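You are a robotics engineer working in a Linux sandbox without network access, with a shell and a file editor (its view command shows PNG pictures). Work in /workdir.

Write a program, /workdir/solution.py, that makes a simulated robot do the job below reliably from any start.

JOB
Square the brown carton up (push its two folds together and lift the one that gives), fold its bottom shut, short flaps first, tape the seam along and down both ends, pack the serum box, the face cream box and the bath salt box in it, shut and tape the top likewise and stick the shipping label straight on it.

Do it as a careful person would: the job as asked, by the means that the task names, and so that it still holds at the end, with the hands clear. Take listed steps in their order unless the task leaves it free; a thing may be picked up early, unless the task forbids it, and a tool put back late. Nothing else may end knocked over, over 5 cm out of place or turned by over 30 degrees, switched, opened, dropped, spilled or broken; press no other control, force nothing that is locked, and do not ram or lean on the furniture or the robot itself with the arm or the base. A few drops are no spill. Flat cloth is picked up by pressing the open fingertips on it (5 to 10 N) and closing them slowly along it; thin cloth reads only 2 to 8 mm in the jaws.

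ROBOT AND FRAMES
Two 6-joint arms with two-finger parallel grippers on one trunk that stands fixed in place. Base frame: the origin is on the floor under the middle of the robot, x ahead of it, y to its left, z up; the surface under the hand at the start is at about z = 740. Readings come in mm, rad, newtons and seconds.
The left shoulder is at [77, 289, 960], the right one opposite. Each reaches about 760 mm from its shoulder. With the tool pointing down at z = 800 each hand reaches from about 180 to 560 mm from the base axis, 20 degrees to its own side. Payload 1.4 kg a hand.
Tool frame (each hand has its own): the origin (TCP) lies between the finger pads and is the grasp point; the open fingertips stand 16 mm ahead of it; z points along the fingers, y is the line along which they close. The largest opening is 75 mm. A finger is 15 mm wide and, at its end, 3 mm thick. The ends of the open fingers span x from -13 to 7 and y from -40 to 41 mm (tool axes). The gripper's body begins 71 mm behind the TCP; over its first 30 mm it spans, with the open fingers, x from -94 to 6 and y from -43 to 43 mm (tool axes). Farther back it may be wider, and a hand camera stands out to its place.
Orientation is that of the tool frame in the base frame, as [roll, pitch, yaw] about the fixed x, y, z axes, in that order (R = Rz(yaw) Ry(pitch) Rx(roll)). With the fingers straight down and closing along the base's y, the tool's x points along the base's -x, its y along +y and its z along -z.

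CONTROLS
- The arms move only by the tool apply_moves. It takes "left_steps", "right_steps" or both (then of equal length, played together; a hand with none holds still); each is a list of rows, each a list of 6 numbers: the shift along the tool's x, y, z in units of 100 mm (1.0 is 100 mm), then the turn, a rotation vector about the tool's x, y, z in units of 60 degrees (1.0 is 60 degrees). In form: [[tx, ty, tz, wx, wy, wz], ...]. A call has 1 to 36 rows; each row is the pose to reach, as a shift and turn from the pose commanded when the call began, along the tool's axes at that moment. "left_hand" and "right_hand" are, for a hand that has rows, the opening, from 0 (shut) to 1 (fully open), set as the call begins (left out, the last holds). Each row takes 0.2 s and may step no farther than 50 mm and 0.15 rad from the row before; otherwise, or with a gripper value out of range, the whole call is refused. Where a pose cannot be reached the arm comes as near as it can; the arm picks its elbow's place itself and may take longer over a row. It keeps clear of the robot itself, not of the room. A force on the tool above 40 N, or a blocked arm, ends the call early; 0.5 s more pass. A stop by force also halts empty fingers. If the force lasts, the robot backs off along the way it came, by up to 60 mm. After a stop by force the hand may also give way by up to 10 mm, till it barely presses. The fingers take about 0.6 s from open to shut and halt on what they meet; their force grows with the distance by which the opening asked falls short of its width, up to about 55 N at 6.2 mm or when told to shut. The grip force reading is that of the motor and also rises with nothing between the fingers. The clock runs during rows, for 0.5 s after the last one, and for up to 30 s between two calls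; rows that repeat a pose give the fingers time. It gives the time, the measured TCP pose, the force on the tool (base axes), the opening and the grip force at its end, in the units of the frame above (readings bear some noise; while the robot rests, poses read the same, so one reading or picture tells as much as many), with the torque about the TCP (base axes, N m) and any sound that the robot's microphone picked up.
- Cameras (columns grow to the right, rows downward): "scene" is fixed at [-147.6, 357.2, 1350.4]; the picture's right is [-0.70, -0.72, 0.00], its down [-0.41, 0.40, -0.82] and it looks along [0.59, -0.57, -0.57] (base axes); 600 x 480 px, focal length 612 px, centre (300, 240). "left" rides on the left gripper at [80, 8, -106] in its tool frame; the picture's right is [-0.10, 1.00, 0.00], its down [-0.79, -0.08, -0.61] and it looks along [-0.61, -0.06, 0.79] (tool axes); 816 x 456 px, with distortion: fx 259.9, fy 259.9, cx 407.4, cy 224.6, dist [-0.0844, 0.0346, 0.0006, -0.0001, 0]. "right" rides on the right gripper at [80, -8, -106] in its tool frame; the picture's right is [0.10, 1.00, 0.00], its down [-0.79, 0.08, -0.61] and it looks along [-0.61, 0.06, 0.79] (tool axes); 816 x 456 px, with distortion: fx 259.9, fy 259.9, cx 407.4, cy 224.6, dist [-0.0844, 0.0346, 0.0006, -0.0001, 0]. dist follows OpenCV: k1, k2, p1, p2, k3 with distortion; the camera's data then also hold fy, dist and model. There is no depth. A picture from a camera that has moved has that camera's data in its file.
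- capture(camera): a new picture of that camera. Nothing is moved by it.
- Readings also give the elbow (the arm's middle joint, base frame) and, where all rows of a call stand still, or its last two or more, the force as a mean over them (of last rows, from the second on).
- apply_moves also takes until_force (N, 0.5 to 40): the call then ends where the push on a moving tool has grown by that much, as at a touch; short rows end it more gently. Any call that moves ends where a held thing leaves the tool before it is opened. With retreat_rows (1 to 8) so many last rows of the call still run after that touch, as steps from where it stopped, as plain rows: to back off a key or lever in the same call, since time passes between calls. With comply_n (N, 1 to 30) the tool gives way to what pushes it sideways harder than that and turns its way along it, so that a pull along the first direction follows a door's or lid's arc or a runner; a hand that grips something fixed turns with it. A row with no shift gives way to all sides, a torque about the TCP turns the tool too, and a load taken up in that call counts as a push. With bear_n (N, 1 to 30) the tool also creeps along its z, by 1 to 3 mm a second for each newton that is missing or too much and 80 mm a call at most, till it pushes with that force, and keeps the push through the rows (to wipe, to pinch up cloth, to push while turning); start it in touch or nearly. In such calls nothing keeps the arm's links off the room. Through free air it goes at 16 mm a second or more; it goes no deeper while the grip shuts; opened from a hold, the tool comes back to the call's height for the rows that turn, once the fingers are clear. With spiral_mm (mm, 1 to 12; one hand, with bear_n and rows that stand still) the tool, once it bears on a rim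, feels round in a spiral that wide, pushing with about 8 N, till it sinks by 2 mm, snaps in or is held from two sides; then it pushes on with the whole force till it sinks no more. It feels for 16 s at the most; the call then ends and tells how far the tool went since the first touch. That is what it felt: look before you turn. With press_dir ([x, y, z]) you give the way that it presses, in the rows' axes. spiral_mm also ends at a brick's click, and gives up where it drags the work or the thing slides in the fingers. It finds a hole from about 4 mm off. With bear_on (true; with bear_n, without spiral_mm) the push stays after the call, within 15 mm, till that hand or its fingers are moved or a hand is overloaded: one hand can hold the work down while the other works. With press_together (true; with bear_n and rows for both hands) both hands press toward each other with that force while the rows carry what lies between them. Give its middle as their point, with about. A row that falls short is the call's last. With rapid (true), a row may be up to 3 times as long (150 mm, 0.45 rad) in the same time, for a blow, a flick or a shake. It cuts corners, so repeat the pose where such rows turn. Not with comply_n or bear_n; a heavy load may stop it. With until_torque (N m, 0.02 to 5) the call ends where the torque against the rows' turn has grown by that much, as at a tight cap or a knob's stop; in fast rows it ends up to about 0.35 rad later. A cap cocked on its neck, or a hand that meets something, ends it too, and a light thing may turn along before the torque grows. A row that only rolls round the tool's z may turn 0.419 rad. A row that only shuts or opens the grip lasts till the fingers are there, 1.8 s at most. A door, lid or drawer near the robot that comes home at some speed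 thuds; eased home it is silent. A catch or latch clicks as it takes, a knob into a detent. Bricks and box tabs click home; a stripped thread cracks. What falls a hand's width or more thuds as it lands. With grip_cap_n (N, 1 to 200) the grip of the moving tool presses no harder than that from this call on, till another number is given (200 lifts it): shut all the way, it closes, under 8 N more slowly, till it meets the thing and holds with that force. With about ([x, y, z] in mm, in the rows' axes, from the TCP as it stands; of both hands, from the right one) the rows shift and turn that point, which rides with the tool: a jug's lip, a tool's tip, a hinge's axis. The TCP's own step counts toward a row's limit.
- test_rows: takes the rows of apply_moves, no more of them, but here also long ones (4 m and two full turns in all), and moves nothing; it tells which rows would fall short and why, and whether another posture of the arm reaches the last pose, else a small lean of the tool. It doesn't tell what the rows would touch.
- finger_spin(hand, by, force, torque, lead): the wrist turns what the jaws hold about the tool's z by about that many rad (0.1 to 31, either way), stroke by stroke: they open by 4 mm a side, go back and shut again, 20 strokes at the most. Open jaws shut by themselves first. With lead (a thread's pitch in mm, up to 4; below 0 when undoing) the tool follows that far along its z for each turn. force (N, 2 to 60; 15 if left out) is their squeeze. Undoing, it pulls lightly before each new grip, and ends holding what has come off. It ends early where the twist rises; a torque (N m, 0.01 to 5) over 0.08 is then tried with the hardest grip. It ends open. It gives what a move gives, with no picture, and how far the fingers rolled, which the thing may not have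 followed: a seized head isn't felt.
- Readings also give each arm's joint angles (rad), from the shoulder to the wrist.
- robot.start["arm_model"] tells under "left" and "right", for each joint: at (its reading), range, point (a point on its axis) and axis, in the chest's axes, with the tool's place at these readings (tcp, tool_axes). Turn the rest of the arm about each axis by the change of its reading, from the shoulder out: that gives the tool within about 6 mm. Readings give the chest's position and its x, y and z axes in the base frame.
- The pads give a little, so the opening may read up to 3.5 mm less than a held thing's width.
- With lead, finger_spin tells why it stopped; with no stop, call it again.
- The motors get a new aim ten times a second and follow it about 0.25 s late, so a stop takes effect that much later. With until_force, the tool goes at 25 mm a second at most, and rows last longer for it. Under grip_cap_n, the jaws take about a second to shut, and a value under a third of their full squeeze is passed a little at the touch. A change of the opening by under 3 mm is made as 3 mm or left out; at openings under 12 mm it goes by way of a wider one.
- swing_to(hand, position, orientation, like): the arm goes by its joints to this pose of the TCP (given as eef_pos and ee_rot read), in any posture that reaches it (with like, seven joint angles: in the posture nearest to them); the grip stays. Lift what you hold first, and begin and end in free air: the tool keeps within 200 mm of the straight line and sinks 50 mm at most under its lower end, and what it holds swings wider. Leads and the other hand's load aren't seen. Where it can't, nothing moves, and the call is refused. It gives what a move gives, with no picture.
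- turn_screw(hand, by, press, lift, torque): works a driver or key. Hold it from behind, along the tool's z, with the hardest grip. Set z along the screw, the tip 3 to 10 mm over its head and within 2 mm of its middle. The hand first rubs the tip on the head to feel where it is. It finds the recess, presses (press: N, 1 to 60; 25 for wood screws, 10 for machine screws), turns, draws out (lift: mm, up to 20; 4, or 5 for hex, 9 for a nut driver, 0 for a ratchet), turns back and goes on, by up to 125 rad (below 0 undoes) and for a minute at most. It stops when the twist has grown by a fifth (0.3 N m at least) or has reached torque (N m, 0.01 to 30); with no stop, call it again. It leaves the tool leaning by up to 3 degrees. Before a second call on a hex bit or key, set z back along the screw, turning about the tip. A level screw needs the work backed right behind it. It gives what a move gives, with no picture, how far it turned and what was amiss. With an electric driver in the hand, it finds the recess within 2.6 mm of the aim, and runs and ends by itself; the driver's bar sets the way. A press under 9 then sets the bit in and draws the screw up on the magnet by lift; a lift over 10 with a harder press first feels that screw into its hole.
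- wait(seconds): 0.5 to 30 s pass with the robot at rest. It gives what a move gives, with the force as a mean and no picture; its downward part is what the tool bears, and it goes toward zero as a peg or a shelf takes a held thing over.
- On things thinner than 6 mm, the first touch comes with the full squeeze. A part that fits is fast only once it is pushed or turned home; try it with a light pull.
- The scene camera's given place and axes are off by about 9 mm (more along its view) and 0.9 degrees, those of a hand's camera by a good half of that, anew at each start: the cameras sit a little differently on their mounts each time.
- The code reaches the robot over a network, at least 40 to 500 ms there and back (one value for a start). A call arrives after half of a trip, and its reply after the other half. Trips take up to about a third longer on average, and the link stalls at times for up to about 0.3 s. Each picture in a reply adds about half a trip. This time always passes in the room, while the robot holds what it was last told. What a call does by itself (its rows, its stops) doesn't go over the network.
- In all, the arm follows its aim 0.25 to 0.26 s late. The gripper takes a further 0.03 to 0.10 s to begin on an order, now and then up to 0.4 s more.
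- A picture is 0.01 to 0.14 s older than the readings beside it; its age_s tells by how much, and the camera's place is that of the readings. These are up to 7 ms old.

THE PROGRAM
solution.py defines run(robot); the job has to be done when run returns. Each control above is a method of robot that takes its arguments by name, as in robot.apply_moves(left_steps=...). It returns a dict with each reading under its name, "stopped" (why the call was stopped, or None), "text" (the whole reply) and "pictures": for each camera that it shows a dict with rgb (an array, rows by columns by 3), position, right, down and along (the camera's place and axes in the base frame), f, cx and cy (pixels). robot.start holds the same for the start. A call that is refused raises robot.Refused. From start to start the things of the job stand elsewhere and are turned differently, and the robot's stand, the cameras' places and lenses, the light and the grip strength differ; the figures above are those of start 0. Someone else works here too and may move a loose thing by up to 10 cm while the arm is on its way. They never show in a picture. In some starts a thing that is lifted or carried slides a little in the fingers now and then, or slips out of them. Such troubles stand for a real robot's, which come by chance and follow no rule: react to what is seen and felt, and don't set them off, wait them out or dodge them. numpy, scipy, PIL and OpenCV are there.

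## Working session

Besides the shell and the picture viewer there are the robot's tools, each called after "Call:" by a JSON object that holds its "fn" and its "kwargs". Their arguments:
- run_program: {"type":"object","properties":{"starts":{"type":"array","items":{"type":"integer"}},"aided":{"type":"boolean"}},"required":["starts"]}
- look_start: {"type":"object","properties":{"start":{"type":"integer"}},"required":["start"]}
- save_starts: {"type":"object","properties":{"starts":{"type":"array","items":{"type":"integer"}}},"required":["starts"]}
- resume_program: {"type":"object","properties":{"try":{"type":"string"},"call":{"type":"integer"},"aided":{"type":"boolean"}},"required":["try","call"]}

Start 0 reads:
t: 0.0
left_eef_pos: [317.5, 100.4, 957.6]
left_ee_rot: [-3.131, 0.002, 3.137]
left_contact_force: [-0.3, 0.2, -0.3]
left_wrist_torque: [-0.03, 0.03, -0.02]
left_opening: 75.1
left_gripper_force: 0.0
left_joint angles: [0.581, 0.339, 0.0, 1.517, 1.279, 1.564, 0.578]
left_elbow: [149.9, 241.0, 1209.2]
right_eef_pos: [319.1, -232.1, 1003.5]
right_ee_rot: [3.132, 0.011, -3.14]
right_contact_force: [-0.3, 0.0, 0.5]
right_wrist_torque: [0.03, -0.02, 0.0]
right_opening: 75.1
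right_gripper_force: 0.1
right_joint angles: [0.216, 0.138, 0.0, 1.581, 1.408, 1.564, 0.215]
right_elbow: [115.0, -287.9, 1220.9]
chest position: [0.1, -0.1, 960.1]
chest axes: [[1.0, 0.0, 0.0], [0.0, 1.0, 0.0], [0.0, 0.0, 1.0]]
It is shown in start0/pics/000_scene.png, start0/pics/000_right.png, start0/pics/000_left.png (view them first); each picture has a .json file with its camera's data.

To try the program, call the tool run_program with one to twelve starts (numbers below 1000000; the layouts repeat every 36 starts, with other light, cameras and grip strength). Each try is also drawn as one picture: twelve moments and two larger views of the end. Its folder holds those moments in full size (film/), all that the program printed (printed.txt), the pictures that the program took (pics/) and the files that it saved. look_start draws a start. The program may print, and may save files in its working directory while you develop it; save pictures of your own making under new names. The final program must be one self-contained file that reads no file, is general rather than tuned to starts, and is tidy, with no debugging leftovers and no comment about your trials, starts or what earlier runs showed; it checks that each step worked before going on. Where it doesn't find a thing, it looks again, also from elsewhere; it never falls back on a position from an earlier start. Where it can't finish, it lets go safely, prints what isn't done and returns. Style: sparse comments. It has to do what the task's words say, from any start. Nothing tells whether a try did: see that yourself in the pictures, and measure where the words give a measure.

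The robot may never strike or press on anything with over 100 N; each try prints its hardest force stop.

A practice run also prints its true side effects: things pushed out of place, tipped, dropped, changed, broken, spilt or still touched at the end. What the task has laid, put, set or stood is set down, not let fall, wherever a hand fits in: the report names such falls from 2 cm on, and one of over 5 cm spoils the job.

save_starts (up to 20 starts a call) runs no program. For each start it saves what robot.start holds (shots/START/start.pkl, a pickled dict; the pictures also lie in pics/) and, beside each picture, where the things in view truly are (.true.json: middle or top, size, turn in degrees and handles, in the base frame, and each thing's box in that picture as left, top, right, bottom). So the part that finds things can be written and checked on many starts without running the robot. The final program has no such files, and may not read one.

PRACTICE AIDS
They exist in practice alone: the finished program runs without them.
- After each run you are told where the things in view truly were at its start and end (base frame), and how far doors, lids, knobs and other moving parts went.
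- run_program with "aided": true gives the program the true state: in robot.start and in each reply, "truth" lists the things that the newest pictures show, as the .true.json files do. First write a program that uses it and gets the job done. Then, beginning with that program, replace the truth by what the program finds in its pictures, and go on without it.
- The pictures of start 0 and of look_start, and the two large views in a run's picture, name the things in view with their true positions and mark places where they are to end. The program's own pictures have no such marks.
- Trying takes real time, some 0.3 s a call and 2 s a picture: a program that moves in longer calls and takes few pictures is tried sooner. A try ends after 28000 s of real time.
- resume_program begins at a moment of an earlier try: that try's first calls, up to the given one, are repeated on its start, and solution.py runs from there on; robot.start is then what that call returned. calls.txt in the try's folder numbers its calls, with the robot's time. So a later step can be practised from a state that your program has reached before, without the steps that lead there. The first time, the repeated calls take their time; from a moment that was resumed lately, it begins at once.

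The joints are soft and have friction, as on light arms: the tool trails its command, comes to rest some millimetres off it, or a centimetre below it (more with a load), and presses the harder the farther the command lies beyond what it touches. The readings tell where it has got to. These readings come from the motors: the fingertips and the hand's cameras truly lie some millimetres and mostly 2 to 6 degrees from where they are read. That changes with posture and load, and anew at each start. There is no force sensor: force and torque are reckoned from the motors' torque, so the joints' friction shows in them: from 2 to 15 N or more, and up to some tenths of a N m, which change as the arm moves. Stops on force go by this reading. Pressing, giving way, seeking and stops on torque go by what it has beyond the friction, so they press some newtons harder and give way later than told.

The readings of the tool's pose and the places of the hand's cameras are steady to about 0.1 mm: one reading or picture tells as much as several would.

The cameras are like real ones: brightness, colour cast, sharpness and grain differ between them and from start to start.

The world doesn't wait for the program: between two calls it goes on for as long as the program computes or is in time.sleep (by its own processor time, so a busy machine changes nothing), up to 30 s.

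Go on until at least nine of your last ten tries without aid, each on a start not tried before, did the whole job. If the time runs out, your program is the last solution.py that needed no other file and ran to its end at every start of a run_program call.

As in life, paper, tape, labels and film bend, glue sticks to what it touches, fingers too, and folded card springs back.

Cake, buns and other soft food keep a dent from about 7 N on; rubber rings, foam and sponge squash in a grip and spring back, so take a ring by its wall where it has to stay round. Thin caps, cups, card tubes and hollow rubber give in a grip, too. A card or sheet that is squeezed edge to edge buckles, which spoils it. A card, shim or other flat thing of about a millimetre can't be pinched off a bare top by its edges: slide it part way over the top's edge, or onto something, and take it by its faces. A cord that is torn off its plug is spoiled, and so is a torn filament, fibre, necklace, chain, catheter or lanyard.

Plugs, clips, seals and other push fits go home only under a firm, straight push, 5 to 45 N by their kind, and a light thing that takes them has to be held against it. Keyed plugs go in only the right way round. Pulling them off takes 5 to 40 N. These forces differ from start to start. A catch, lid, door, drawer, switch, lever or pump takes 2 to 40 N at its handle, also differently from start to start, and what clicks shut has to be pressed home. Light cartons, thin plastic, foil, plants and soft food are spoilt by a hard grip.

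```bash
cd /workdir; ls -laR . | head -50; cat start0/pics/*.json; nproc; free -g; python3 -V
```

```text
.:
total 16
drwxr-xr-x  4 agent agent 4096 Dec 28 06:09 .
drwxr-xr-x 22 root  root  4096 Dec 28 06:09 ..
drwxr-xr-x  2 agent agent 4096 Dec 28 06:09 pics
drwxr-xr-x  3 agent agent 4096 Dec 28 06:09 start0

./pics:
total 8
drwxr-xr-x 2 agent agent 4096 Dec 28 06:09 .
drwxr-xr-x 4 agent agent 4096 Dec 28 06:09 ..

./start0:
total 12
drwxr-xr-x 3 agent agent 4096 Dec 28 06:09 .
drwxr-xr-x 4 agent agent 4096 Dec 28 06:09 ..
drwxr-xr-x 2 agent agent 4096 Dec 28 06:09 pics

./start0/pics:
total 1360
drwxr-xr-x 2 agent agent   4096 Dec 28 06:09 .
drwxr-xr-x 3 agent agent   4096 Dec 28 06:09 ..
-rw-r--r-- 1 agent agent    276 Jan  1  1970 000_left.json
-rw-r--r-- 1 agent agent 443069 Jan  1  1970 000_left.png
-rw-r--r-- 1 agent agent    276 Jan  1  1970 000_right.json
-rw-r--r-- 1 agent agent 504378 Jan  1  1970 000_right.png
-rw-r--r-- 1 agent agent    197 Jan  1  1970 000_scene.json
-rw-r--r-- 1 agent agent 415433 Jan  1  1970 000_scene.png
{"position": [237.2, 109.6, 1062.8], "right": [0.1016, 0.9948, -0.0086], "down": [0.785, -0.0748, 0.6149], "along": [0.6111, -0.0692, -0.7886], "f": 259.9, "cx": 407.4, "cy": 224.6, "fy": 259.9, "dist": [-0.0844, 0.0346, 0.0006, -0.0001, 0], "model": "radial", "age_s": 0.026}{"position": [238.9, -242.4, 1108.3], "right": [-0.0991, 0.9951, 0.0099], "down": [0.7804, 0.0716, 0.6212], "along": [0.6174, 0.0693, -0.7835], "f": 259.9, "cx": 407.4, "cy": 224.6, "fy": 259.9, "dist": [-0.0844, 0.0346, 0.0006, -0.0001, 0], "model": "radial", "age_s": 0.036}{"position": [-147.6, 357.2, 1350.4], "right": [-0.6984, -0.7158, 0.0], "down": [-0.4086, 0.3987, -0.821], "along": [0.5877, -0.5734, -0.5709], "f": 612.3, "cx": 300.0, "cy": 240.0, "age_s": 0.089}2
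               total        used        free      shared  buff/cache   available
Mem:               3           0           3           0           0           3
Swap:              0           0           0
Python 3.13.15
```

View /workdir/start0/pics/000_scene.png

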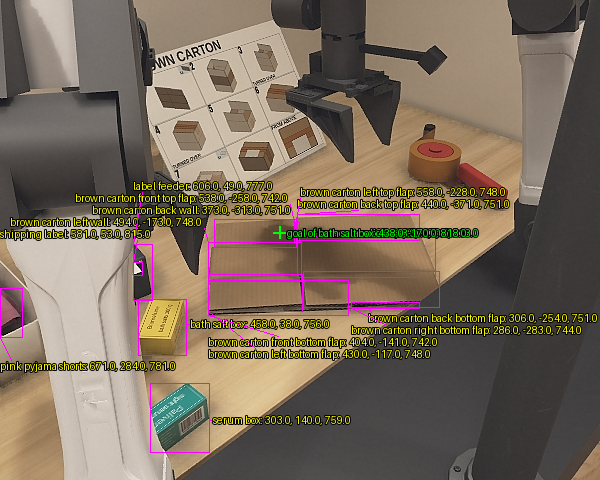

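View /workdir/start0/pics/000_left.png

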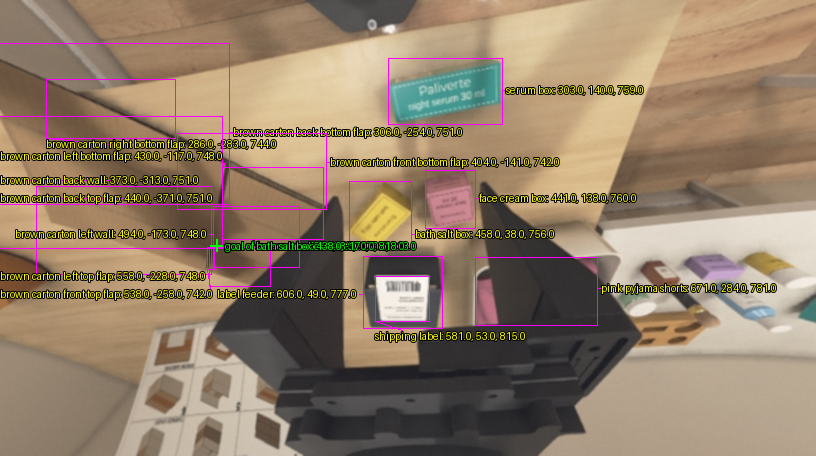

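View /workdir/start0/pics/000_right.png

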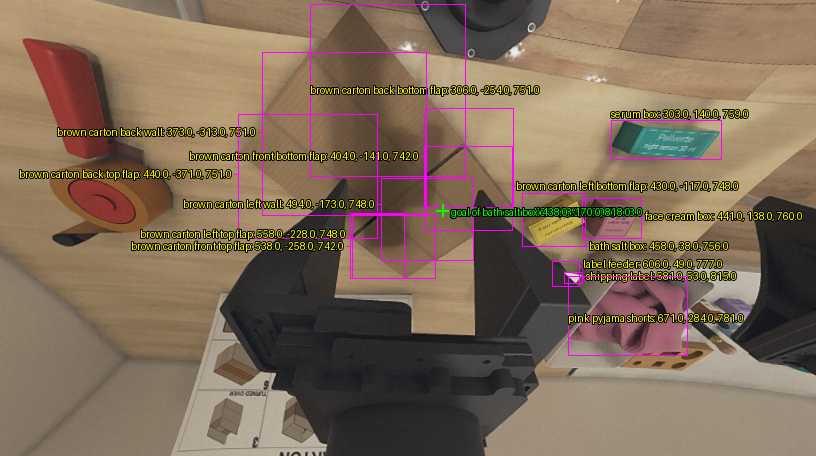

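Call:
{"fn": "save_starts", "kwargs": {"starts": [0,1,2,3,4,5,6,7,8,9,10,11,12,13,14,15,16,17,18,19]}}

```text
shots/0: start.pkl, pics/000_scene.true.json, pics/000_right.true.json, pics/000_left.true.json
shots/1: start.pkl, pics/000_scene.true.json, pics/000_right.true.json, pics/000_left.true.json
shots/2: start.pkl, pics/000_scene.true.json, pics/000_right.true.json, pics/000_left.true.json
shots/3: start.pkl, pics/000_scene.true.json, pics/000_right.true.json, pics/000_left.true.json
shots/4: start.pkl, pics/000_scene.true.json, pics/000_right.true.json, pics/000_left.true.json
shots/5: start.pkl, pics/000_scene.true.json, pics/000_right.true.json, pics/000_left.true.json
shots/6: start.pkl, pics/000_scene.true.json, pics/000_right.true.json, pics/000_left.true.json
shots/7: start.pkl, pics/000_scene.true.json, pics/000_right.true.json, pics/000_left.true.json
shots/8: start.pkl, pics/000_scene.true.json, pics/000_right.true.json, pics/000_left.true.json
shots/9: start.pkl, pics/000_scene.true.json, pics/000_right.true.json, pics/000_left.true.json
shots/10: start.pkl, pics/000_scene.true.json, pics/000_right.true.json, pics/000_left.true.json
shots/11: start.pkl, pics/000_scene.true.json, pics/000_right.true.json, pics/000_left.true.json
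shots/12: start.pkl, pics/000_scene.true.json, pics/000_right.true.json, pics/000_left.true.json
shots/13: start.pkl, pics/000_scene.true.json, pics/000_right.true.json, pics/000_left.true.json
shots/14: start.pkl, pics/000_scene.true.json, pics/000_right.true.json, pics/000_left.true.json
shots/15: start.pkl, pics/000_scene.true.json, pics/000_right.true.json, pics/000_left.true.json
shots/16: start.pkl, pics/000_scene.true.json, pics/000_right.true.json, pics/000_left.true.json
shots/17: start.pkl, pics/000_scene.true.json, pics/000_right.true.json, pics/000_left.true.json
shots/18: start.pkl, pics/000_scene.true.json, pics/000_right.true.json, pics/000_left.true.json
shots/19: start.pkl, pics/000_scene.true.json, pics/000_right.true.json, pics/000_left.true.json
```

Call:
{"fn": "save_starts", "kwargs": {"starts": [20,21,22,23,24,25,26,27,28,29,30,31,32,33,34,35]}}

```text
shots/20: start.pkl, pics/000_scene.true.json, pics/000_right.true.json, pics/000_left.true.json
shots/21: start.pkl, pics/000_scene.true.json, pics/000_right.true.json, pics/000_left.true.json
shots/22: start.pkl, pics/000_scene.true.json, pics/000_right.true.json, pics/000_left.true.json
shots/23: start.pkl, pics/000_scene.true.json, pics/000_right.true.json, pics/000_left.true.json
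shots/24: start.pkl, pics/000_scene.true.json, pics/000_right.true.json, pics/000_left.true.json
shots/25: start.pkl, pics/000_scene.true.json, pics/000_right.true.json, pics/000_left.true.json
shots/26: start.pkl, pics/000_scene.true.json, pics/000_right.true.json, pics/000_left.true.json
shots/27: start.pkl, pics/000_scene.true.json, pics/000_right.true.json, pics/000_left.true.json
shots/28: start.pkl, pics/000_scene.true.json, pics/000_right.true.json, pics/000_left.true.json
shots/29: start.pkl, pics/000_scene.true.json, pics/000_right.true.json, pics/000_left.true.json
shots/30: start.pkl, pics/000_scene.true.json, pics/000_right.true.json, pics/000_left.true.json
shots/31: start.pkl, pics/000_scene.true.json, pics/000_right.true.json, pics/000_left.true.json
shots/32: start.pkl, pics/000_scene.true.json, pics/000_right.true.json, pics/000_left.true.json
shots/33: start.pkl, pics/000_scene.true.json, pics/000_right.true.json, pics/000_left.true.json
shots/34: start.pkl, pics/000_scene.true.json, pics/000_right.true.json, pics/000_left.true.json
shots/35: start.pkl, pics/000_scene.true.json, pics/000_right.true.json, pics/000_left.true.json
```

```bash
cd /workdir; ls -R shots/0; cat shots/0/pics/000_scene.true.json; echo; python3 -c "
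import pickle
d=pickle.load(open('shots/0/start.pkl','rb'))
for k,v in d.items():
    if k=='pictures':
        for c,p in v.items(): print(c,{a:(b if a!='rgb' else b.shape) for a,b in p.items()})
    else: print(k,':',v)
"; pip list 2>/dev/null
```

```text
shots/0:
pics
start.pkl

shots/0/pics:
000_left.json
000_left.png
000_left.true.json
000_right.json
000_right.png
000_right.true.json
000_scene.json
000_scene.png
000_scene.true.json
{"time_s": 0.0, "things": [{"name": "serum box", "centre": [303.0, 140.0, 759.0], "size": [110.0, 38.0, 38.0], "yaw": 93.0, "tilt": 0, "foot_top_z": [740.0, 778.0], "box": [150, 383, 209, 452]}, {"name": "brown carton inside", "top": [438.0, -170.0, 818.0], "size": [208.0, 138.0], "yaw": -131.0}, {"name": "face cream box", "centre": [441.0, 138.0, 760.0], "size": [56.0, 56.0, 41.0], "yaw": -84.0, "tilt": 0, "foot_top_z": [740.0, 781.0]}, {"name": "bath salt box", "centre": [458.0, 38.0, 756.0], "size": [85.0, 50.0, 32.0], "yaw": -47.0, "tilt": 0, "foot_top_z": [740.0, 772.0], "box": [138, 299, 186, 355]}, {"name": "shipping label", "centre": [581.0, 53.0, 815.0], "size": [76.0, 114.0, 0.0], "yaw": -98.0, "tilt": 0, "foot_top_z": [814.0, 816.0], "box": [133, 262, 142, 275]}, {"name": "brown carton back bottom flap", "centre": [306.0, -254.0, 751.0], "handles": [[260.0, -262.0, 751.0]], "moves": "turns", "axis": [-0.66, -0.76, 0.0], "pivot": [335.0, -279.0, 751.0], "now": 0.0, "shut_open": [90.0, 0.0], "box": [303, 271, 439, 307]}, {"name": "brown carton right bottom flap", "centre": [286.0, -283.0, 744.0], "handles": [[279.0, -246.0, 744.0]], "moves": "turns", "axis": [0.65, 0.76, -0.03], "pivot": [315.0, -309.0, 744.0], "now": -0.0, "shut_open": [90.0, 0.0], "box": [351, 302, 419, 308]}, {"name": "brown carton back wall", "centre": [373.0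, -313.0, 751.0], "moves": "turns", "axis": [-0.76, 0.66, 0.0], "pivot": [301.0, -396.0, 749.0], "now": 178.0, "shut_open": [90.0, 0.0], "box": [297, 236, 435, 277]}, {"name": "brown carton front bottom flap", "centre": [404.0, -141.0, 742.0], "handles": [[405.0, -95.0, 742.0]], "moves": "turns", "axis": [0.66, 0.76, 0.0], "pivot": [433.0, -166.0, 742.0], "now": 0.0, "shut_open": [90.0, 0.0], "box": [208, 280, 348, 315]}, {"name": "brown carton left bottom flap", "centre": [430.0, -117.0, 748.0], "handles": [[392.0, -116.0, 749.0]], "moves": "turns", "axis": [-0.65, -0.76, 0.03], "pivot": [459.0, -142.0, 748.0], "now": 0.0, "shut_open": [90.0, 0.0], "box": [208, 274, 302, 311]}, {"name": "brown carton back top flap", "centre": [440.0, -371.0, 751.0], "handles": [[463.0, -390.0, 751.0]], "moves": "turns", "axis": [0.66, 0.76, 0.0], "pivot": [411.0, -346.0, 751.0], "now": 0.0, "shut_open": [90.0, 0.0], "box": [297, 214, 419, 240]}, {"name": "brown carton left wall", "centre": [494.0, -173.0, 748.0], "moves": "turns", "axis": [-0.76, 0.66, 0.0], "pivot": [445.0, -229.0, 749.0], "now": 2.0, "shut_open": [90.0, 0.0], "box": [208, 242, 301, 281]}, {"name": "brown carton front top flap", "centre": [538.0, -258.0, 742.0], "handles": [[561.0, -277.0, 742.0]], "moves": "turns", "axis": [-0.66, -0.76, 0.0], "pivot": [510.0, -233.0, 742.0], "now": 0.0, "shut_open": [90.0, 0.0], "box": [294, 222, 299, 242]}, {"name": "label feeder", "centre": [606.0, 49.0, 777.0], "size": [120.0, 118.0, 75.0], "yaw": -98.0, "tilt": 0, "foot_top_z": [740.0, 815.0], "box": [133, 244, 152, 300]}, {"name": "brown carton left top flap", "centre": [558.0, -228.0, 748.0], "handles": [[581.0, -248.0, 748.0]], "moves": "turns", "axis": [0.65, 0.76, -0.03], "pivot": [530.0, -203.0, 748.0], "now": 0.0, "shut_open":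 [90.0, 0.0], "box": [214, 219, 296, 247]}, {"name": "pink pyjama shorts", "centre": [671.0, 284.0, 781.0], "corners": [[563.0, 348.0, 788.0], [570.0, 216.0, 747.0], [761.0, 182.0, 751.0], [745.0, 357.0, 770.0]], "top_z": 871.0, "own_corners": [[627.0, 299.0, 745.0], [635.0, 188.0, 746.0], [748.0, 184.0, 745.0], [770.0, 313.0, 747.0]], "lies_open": 0.17, "neck": [699.0, 218.0, 745.0], "box": [0, 288, 22, 337]}]}
stopped : None
text : t: 0.0
left_eef_pos: [317.5, 100.4, 957.6]
left_ee_rot: [-3.131, 0.002, 3.137]
left_contact_force: [-0.3, 0.2, -0.3]
left_wrist_torque: [-0.03, 0.03, -0.02]
left_opening: 75.1
left_gripper_force: 0.0
left_joint angles: [0.581, 0.339, 0.0, 1.517, 1.279, 1.564, 0.578]
left_elbow: [149.9, 241.0, 1209.2]
right_eef_pos: [319.1, -232.1, 1003.5]
right_ee_rot: [3.132, 0.011, -3.14]
right_contact_force: [-0.3, 0.0, 0.5]
right_wrist_torque: [0.03, -0.02, 0.0]
right_opening: 75.1
right_gripper_force: 0.1
right_joint angles: [0.216, 0.138, 0.0, 1.581, 1.408, 1.564, 0.215]
right_elbow: [115.0, -287.9, 1220.9]
chest position: [0.1, -0.1, 960.1]
chest axes: [[1.0, 0.0, 0.0], [0.0, 1.0, 0.0], [0.0, 0.0, 1.0]]
t : 0.0
left_eef_pos : [317.5, 100.4, 957.6]
left_ee_rot : [-3.131, 0.002, 3.137]
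left_contact_force : [-0.3, 0.2, -0.3]
left_wrist_torque : [-0.03, 0.03, -0.02]
left_opening : 75.1
left_gripper_force : 0.0
left_joint angles : [0.581, 0.339, 0.0, 1.517, 1.279, 1.564, 0.578]
left_elbow : [149.9, 241.0, 1209.2]
right_eef_pos : [319.1, -232.1, 1003.5]
right_ee_rot : [3.132, 0.011, -3.14]
right_contact_force : [-0.3, 0.0, 0.5]
right_wrist_torque : [0.03, -0.02, 0.0]
right_opening : 75.1
right_gripper_force : 0.1
right_joint angles : [0.216, 0.138, 0.0, 1.581, 1.408, 1.564, 0.215]
right_elbow : [115.0, -287.9, 1220.9]
chest position : [0.1, -0.1, 960.1]
chest axes : [[1.0, 0.0, 0.0], [0.0, 1.0, 0.0], [0.0, 0.0, 1.0]]
scene {'position': array([-147.6,  357.2, 1350.4]), 'right': array([-0.6984, -0.7158,  0.    ]), 'down': array([-0.4086,  0.3987, -0.821 ]), 'along': array([ 0.5877, -0.5734, -0.5709]), 'f': 612.3, 'cx': 300.0, 'cy': 240.0, 'age_s': 0.089, 'rgb': (480, 600, 3)}
right {'position': array([ 238.9, -242.4, 1108.3]), 'right': array([-0.0991,  0.9951,  0.0099]), 'down': array([0.7804, 0.0716, 0.6212]), 'along': array([ 0.6174,  0.0693, -0.7835]), 'f': 259.9, 'cx': 407.4, 'cy': 224.6, 'fy': 259.9, 'dist': array([-0.0844,  0.0346,  0.0006, -0.0001,  0.    ]), 'model': 'radial', 'age_s': 0.036, 'rgb': (456, 816, 3)}
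left {'position': array([ 237.2,  109.6, 1062.8]), 'right': array([ 0.1016,  0.9948, -0.0086]), 'down': array([ 0.785 , -0.0748,  0.6149]), 'along': array([ 0.6111, -0.0692, -0.7886]), 'f': 259.9, 'cx': 407.4, 'cy': 224.6, 'fy': 259.9, 'dist': array([-0.0844,  0.0346,  0.0006, -0.0001,  0.    ]), 'model': 'radial', 'age_s': 0.026, 'rgb': (456, 816, 3)}
arm_model : {'left': {'at': [0.58207, 0.33929, 0.0, 1.51599, 1.27898, 1.56382, 0.57753], 'range': [[-2.58309, 3.01942], [-1.53589, 2.05949], [0.0, 0.0], [0.03491, 3.05433], [-1.53589, 1.53589], [0.03491, 3.10669], [-2.05949, 2.05949]], 'point': [[60.0, 300.0, -40.9], [76.7, 289.0, 0.0], [76.7, 289.0, 0.0], [150.1, 240.7, 249.0], [360.6, 102.2, 237.8], [394.0, 80.2, 164.1], [361.1, 101.5, 128.5]], 'axis': [[0.0, 0.0, -1.0], [0.5497, 0.8353, 0.0], [0.0, 0.0, 0.0], [0.5497, 0.8353, 0.0], [0.5497, 0.8353, 0.0], [0.8353, -0.5497, 0.0074], [-0.0024, 0.0099, 0.9999]], 'slides': [False, False, False, False, False, False, False], 'tcp': [317.4, 100.4, -2.6], 'tool_axes': [[-1.0, 0.0045, -0.0024], [0.0045, 0.9999, -0.0099], [0.0024, -0.0099, -0.9999]]}, 'right': {'at': [0.2159, 0.13875, 0.0, 1.58197, 1.40866, 1.56312, 0.21468], 'range': [[-2.58309, 3.01942], [-1.53589, 2.05949], [0.0, 0.0], [0.03491, 3.05433], [-1.53589, 1.53589], [0.03491, 3.10669], [-2.05949, 2.05949]], 'point': [[60.0, -300.0, -40.9], [79.5, -295.7, 0.0], [79.5, -295.7, 0.0], [115.2, -287.9, 261.5], [360.6, -234.0, 284.2], [400.0, -225.4, 210.7], [361.8, -233.5, 174.9]], 'axis': [[0.0, 0.0, 1.0], [-0.2143, 0.9768, 0.0], [0.0, 0.0, 0.0], [-0.2143, 0.9768, 0.0], [-0.2143, 0.9768, 0.0], [-0.9767, -0.2142, -0.0123], [0.0104, 0.0102, -0.9999]], 'slides': [False, False, False, False, False, False, False], 'tcp': [319.2, -232.2, 43.5], 'tool_axes': [[-0.9999, -0.0013, -0.0104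], [-0.0014, 0.9999, 0.0101], [0.0104, 0.0102, -0.9999]]}}
```

```bash
cd /workdir; mkdir -p w; cat > w/mont.py <<'E'
import sys, numpy as np, cv2
def mont(files, cols, out, scale=1.0, labels=None):
    ims=[cv2.imread(f) if isinstance(f,str) else f for f in files]
    ims=[cv2.resize(i,None,fx=scale,fy=scale,interpolation=cv2.INTER_AREA if scale<1 else cv2.INTER_CUBIC) for i in ims]
    h=max(i.shape[0] for i in ims); w=max(i.shape[1] for i in ims)
    rows=(len(ims)+cols-1)//cols
    M=np.zeros((rows*h,cols*w,3),np.uint8)
    for k,i in enumerate(ims):
        r,c=divmod(k,cols); M[r*h:r*h+i.shape[0],c*w:c*w+i.shape[1]]=i
        if labels: cv2.putText(M,str(labels[k]),(c*w+4,r*h+18),0,0.6,(0,255,0),2)
    cv2.imwrite(out,M)
if __name__=='__main__':
    out=sys.argv[1]; cols=int(sys.argv[2]); sc=float(sys.argv[3]); fs=sys.argv[4:]
    mont(fs,cols,out,sc,[f.split('/')[-1].split('.')[0] for f in fs])
E
python3 -c "
import sys; sys.path.insert(0,'w')
from mont import *
mont([f'shots/{i}/pics/000_scene.png' for i in range(12)],4,'w/a.png',0.8,list(range(12)))
mont([f'shots/{i}/pics/000_right.png' for i in range(12)],3,'w/b.png',0.75,list(range(12)))
im=cv2.imread('shots/0/pics/000_scene.png')[10:200,130:340]
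cv2.imwrite('w/c.png',cv2.resize(im,None,fx=5,fy=5,interpolation=cv2.INTER_CUBIC))
"; python3 -c "import numpy,scipy,cv2,PIL; print(numpy.__version__,scipy.__version__,cv2.__version__)"; python3 -c "import mujoco"; python3 -c "import matplotlib"; python3 -c "import torch"; which gcc g++ cc
```

```text
2.3.5 1.16.1 4.12.0Traceback (most recent call last):
  File "<string>", line 1, in <module>
    import matplotlib
ModuleNotFoundError: No module named 'matplotlib'
Traceback (most recent call last):
  File "<string>", line 1, in <module>
    import torch
ModuleNotFoundError: No module named 'torch'
which: no gcc in (/usr/local/sbin:/usr/local/bin:/usr/sbin:/usr/bin:/sbin:/bin)
which: no g++ in (/usr/local/sbin:/usr/local/bin:/usr/sbin:/usr/bin:/sbin:/bin)
which: no cc in (/usr/local/sbin:/usr/local/bin:/usr/sbin:/usr/bin:/sbin:/bin)
```

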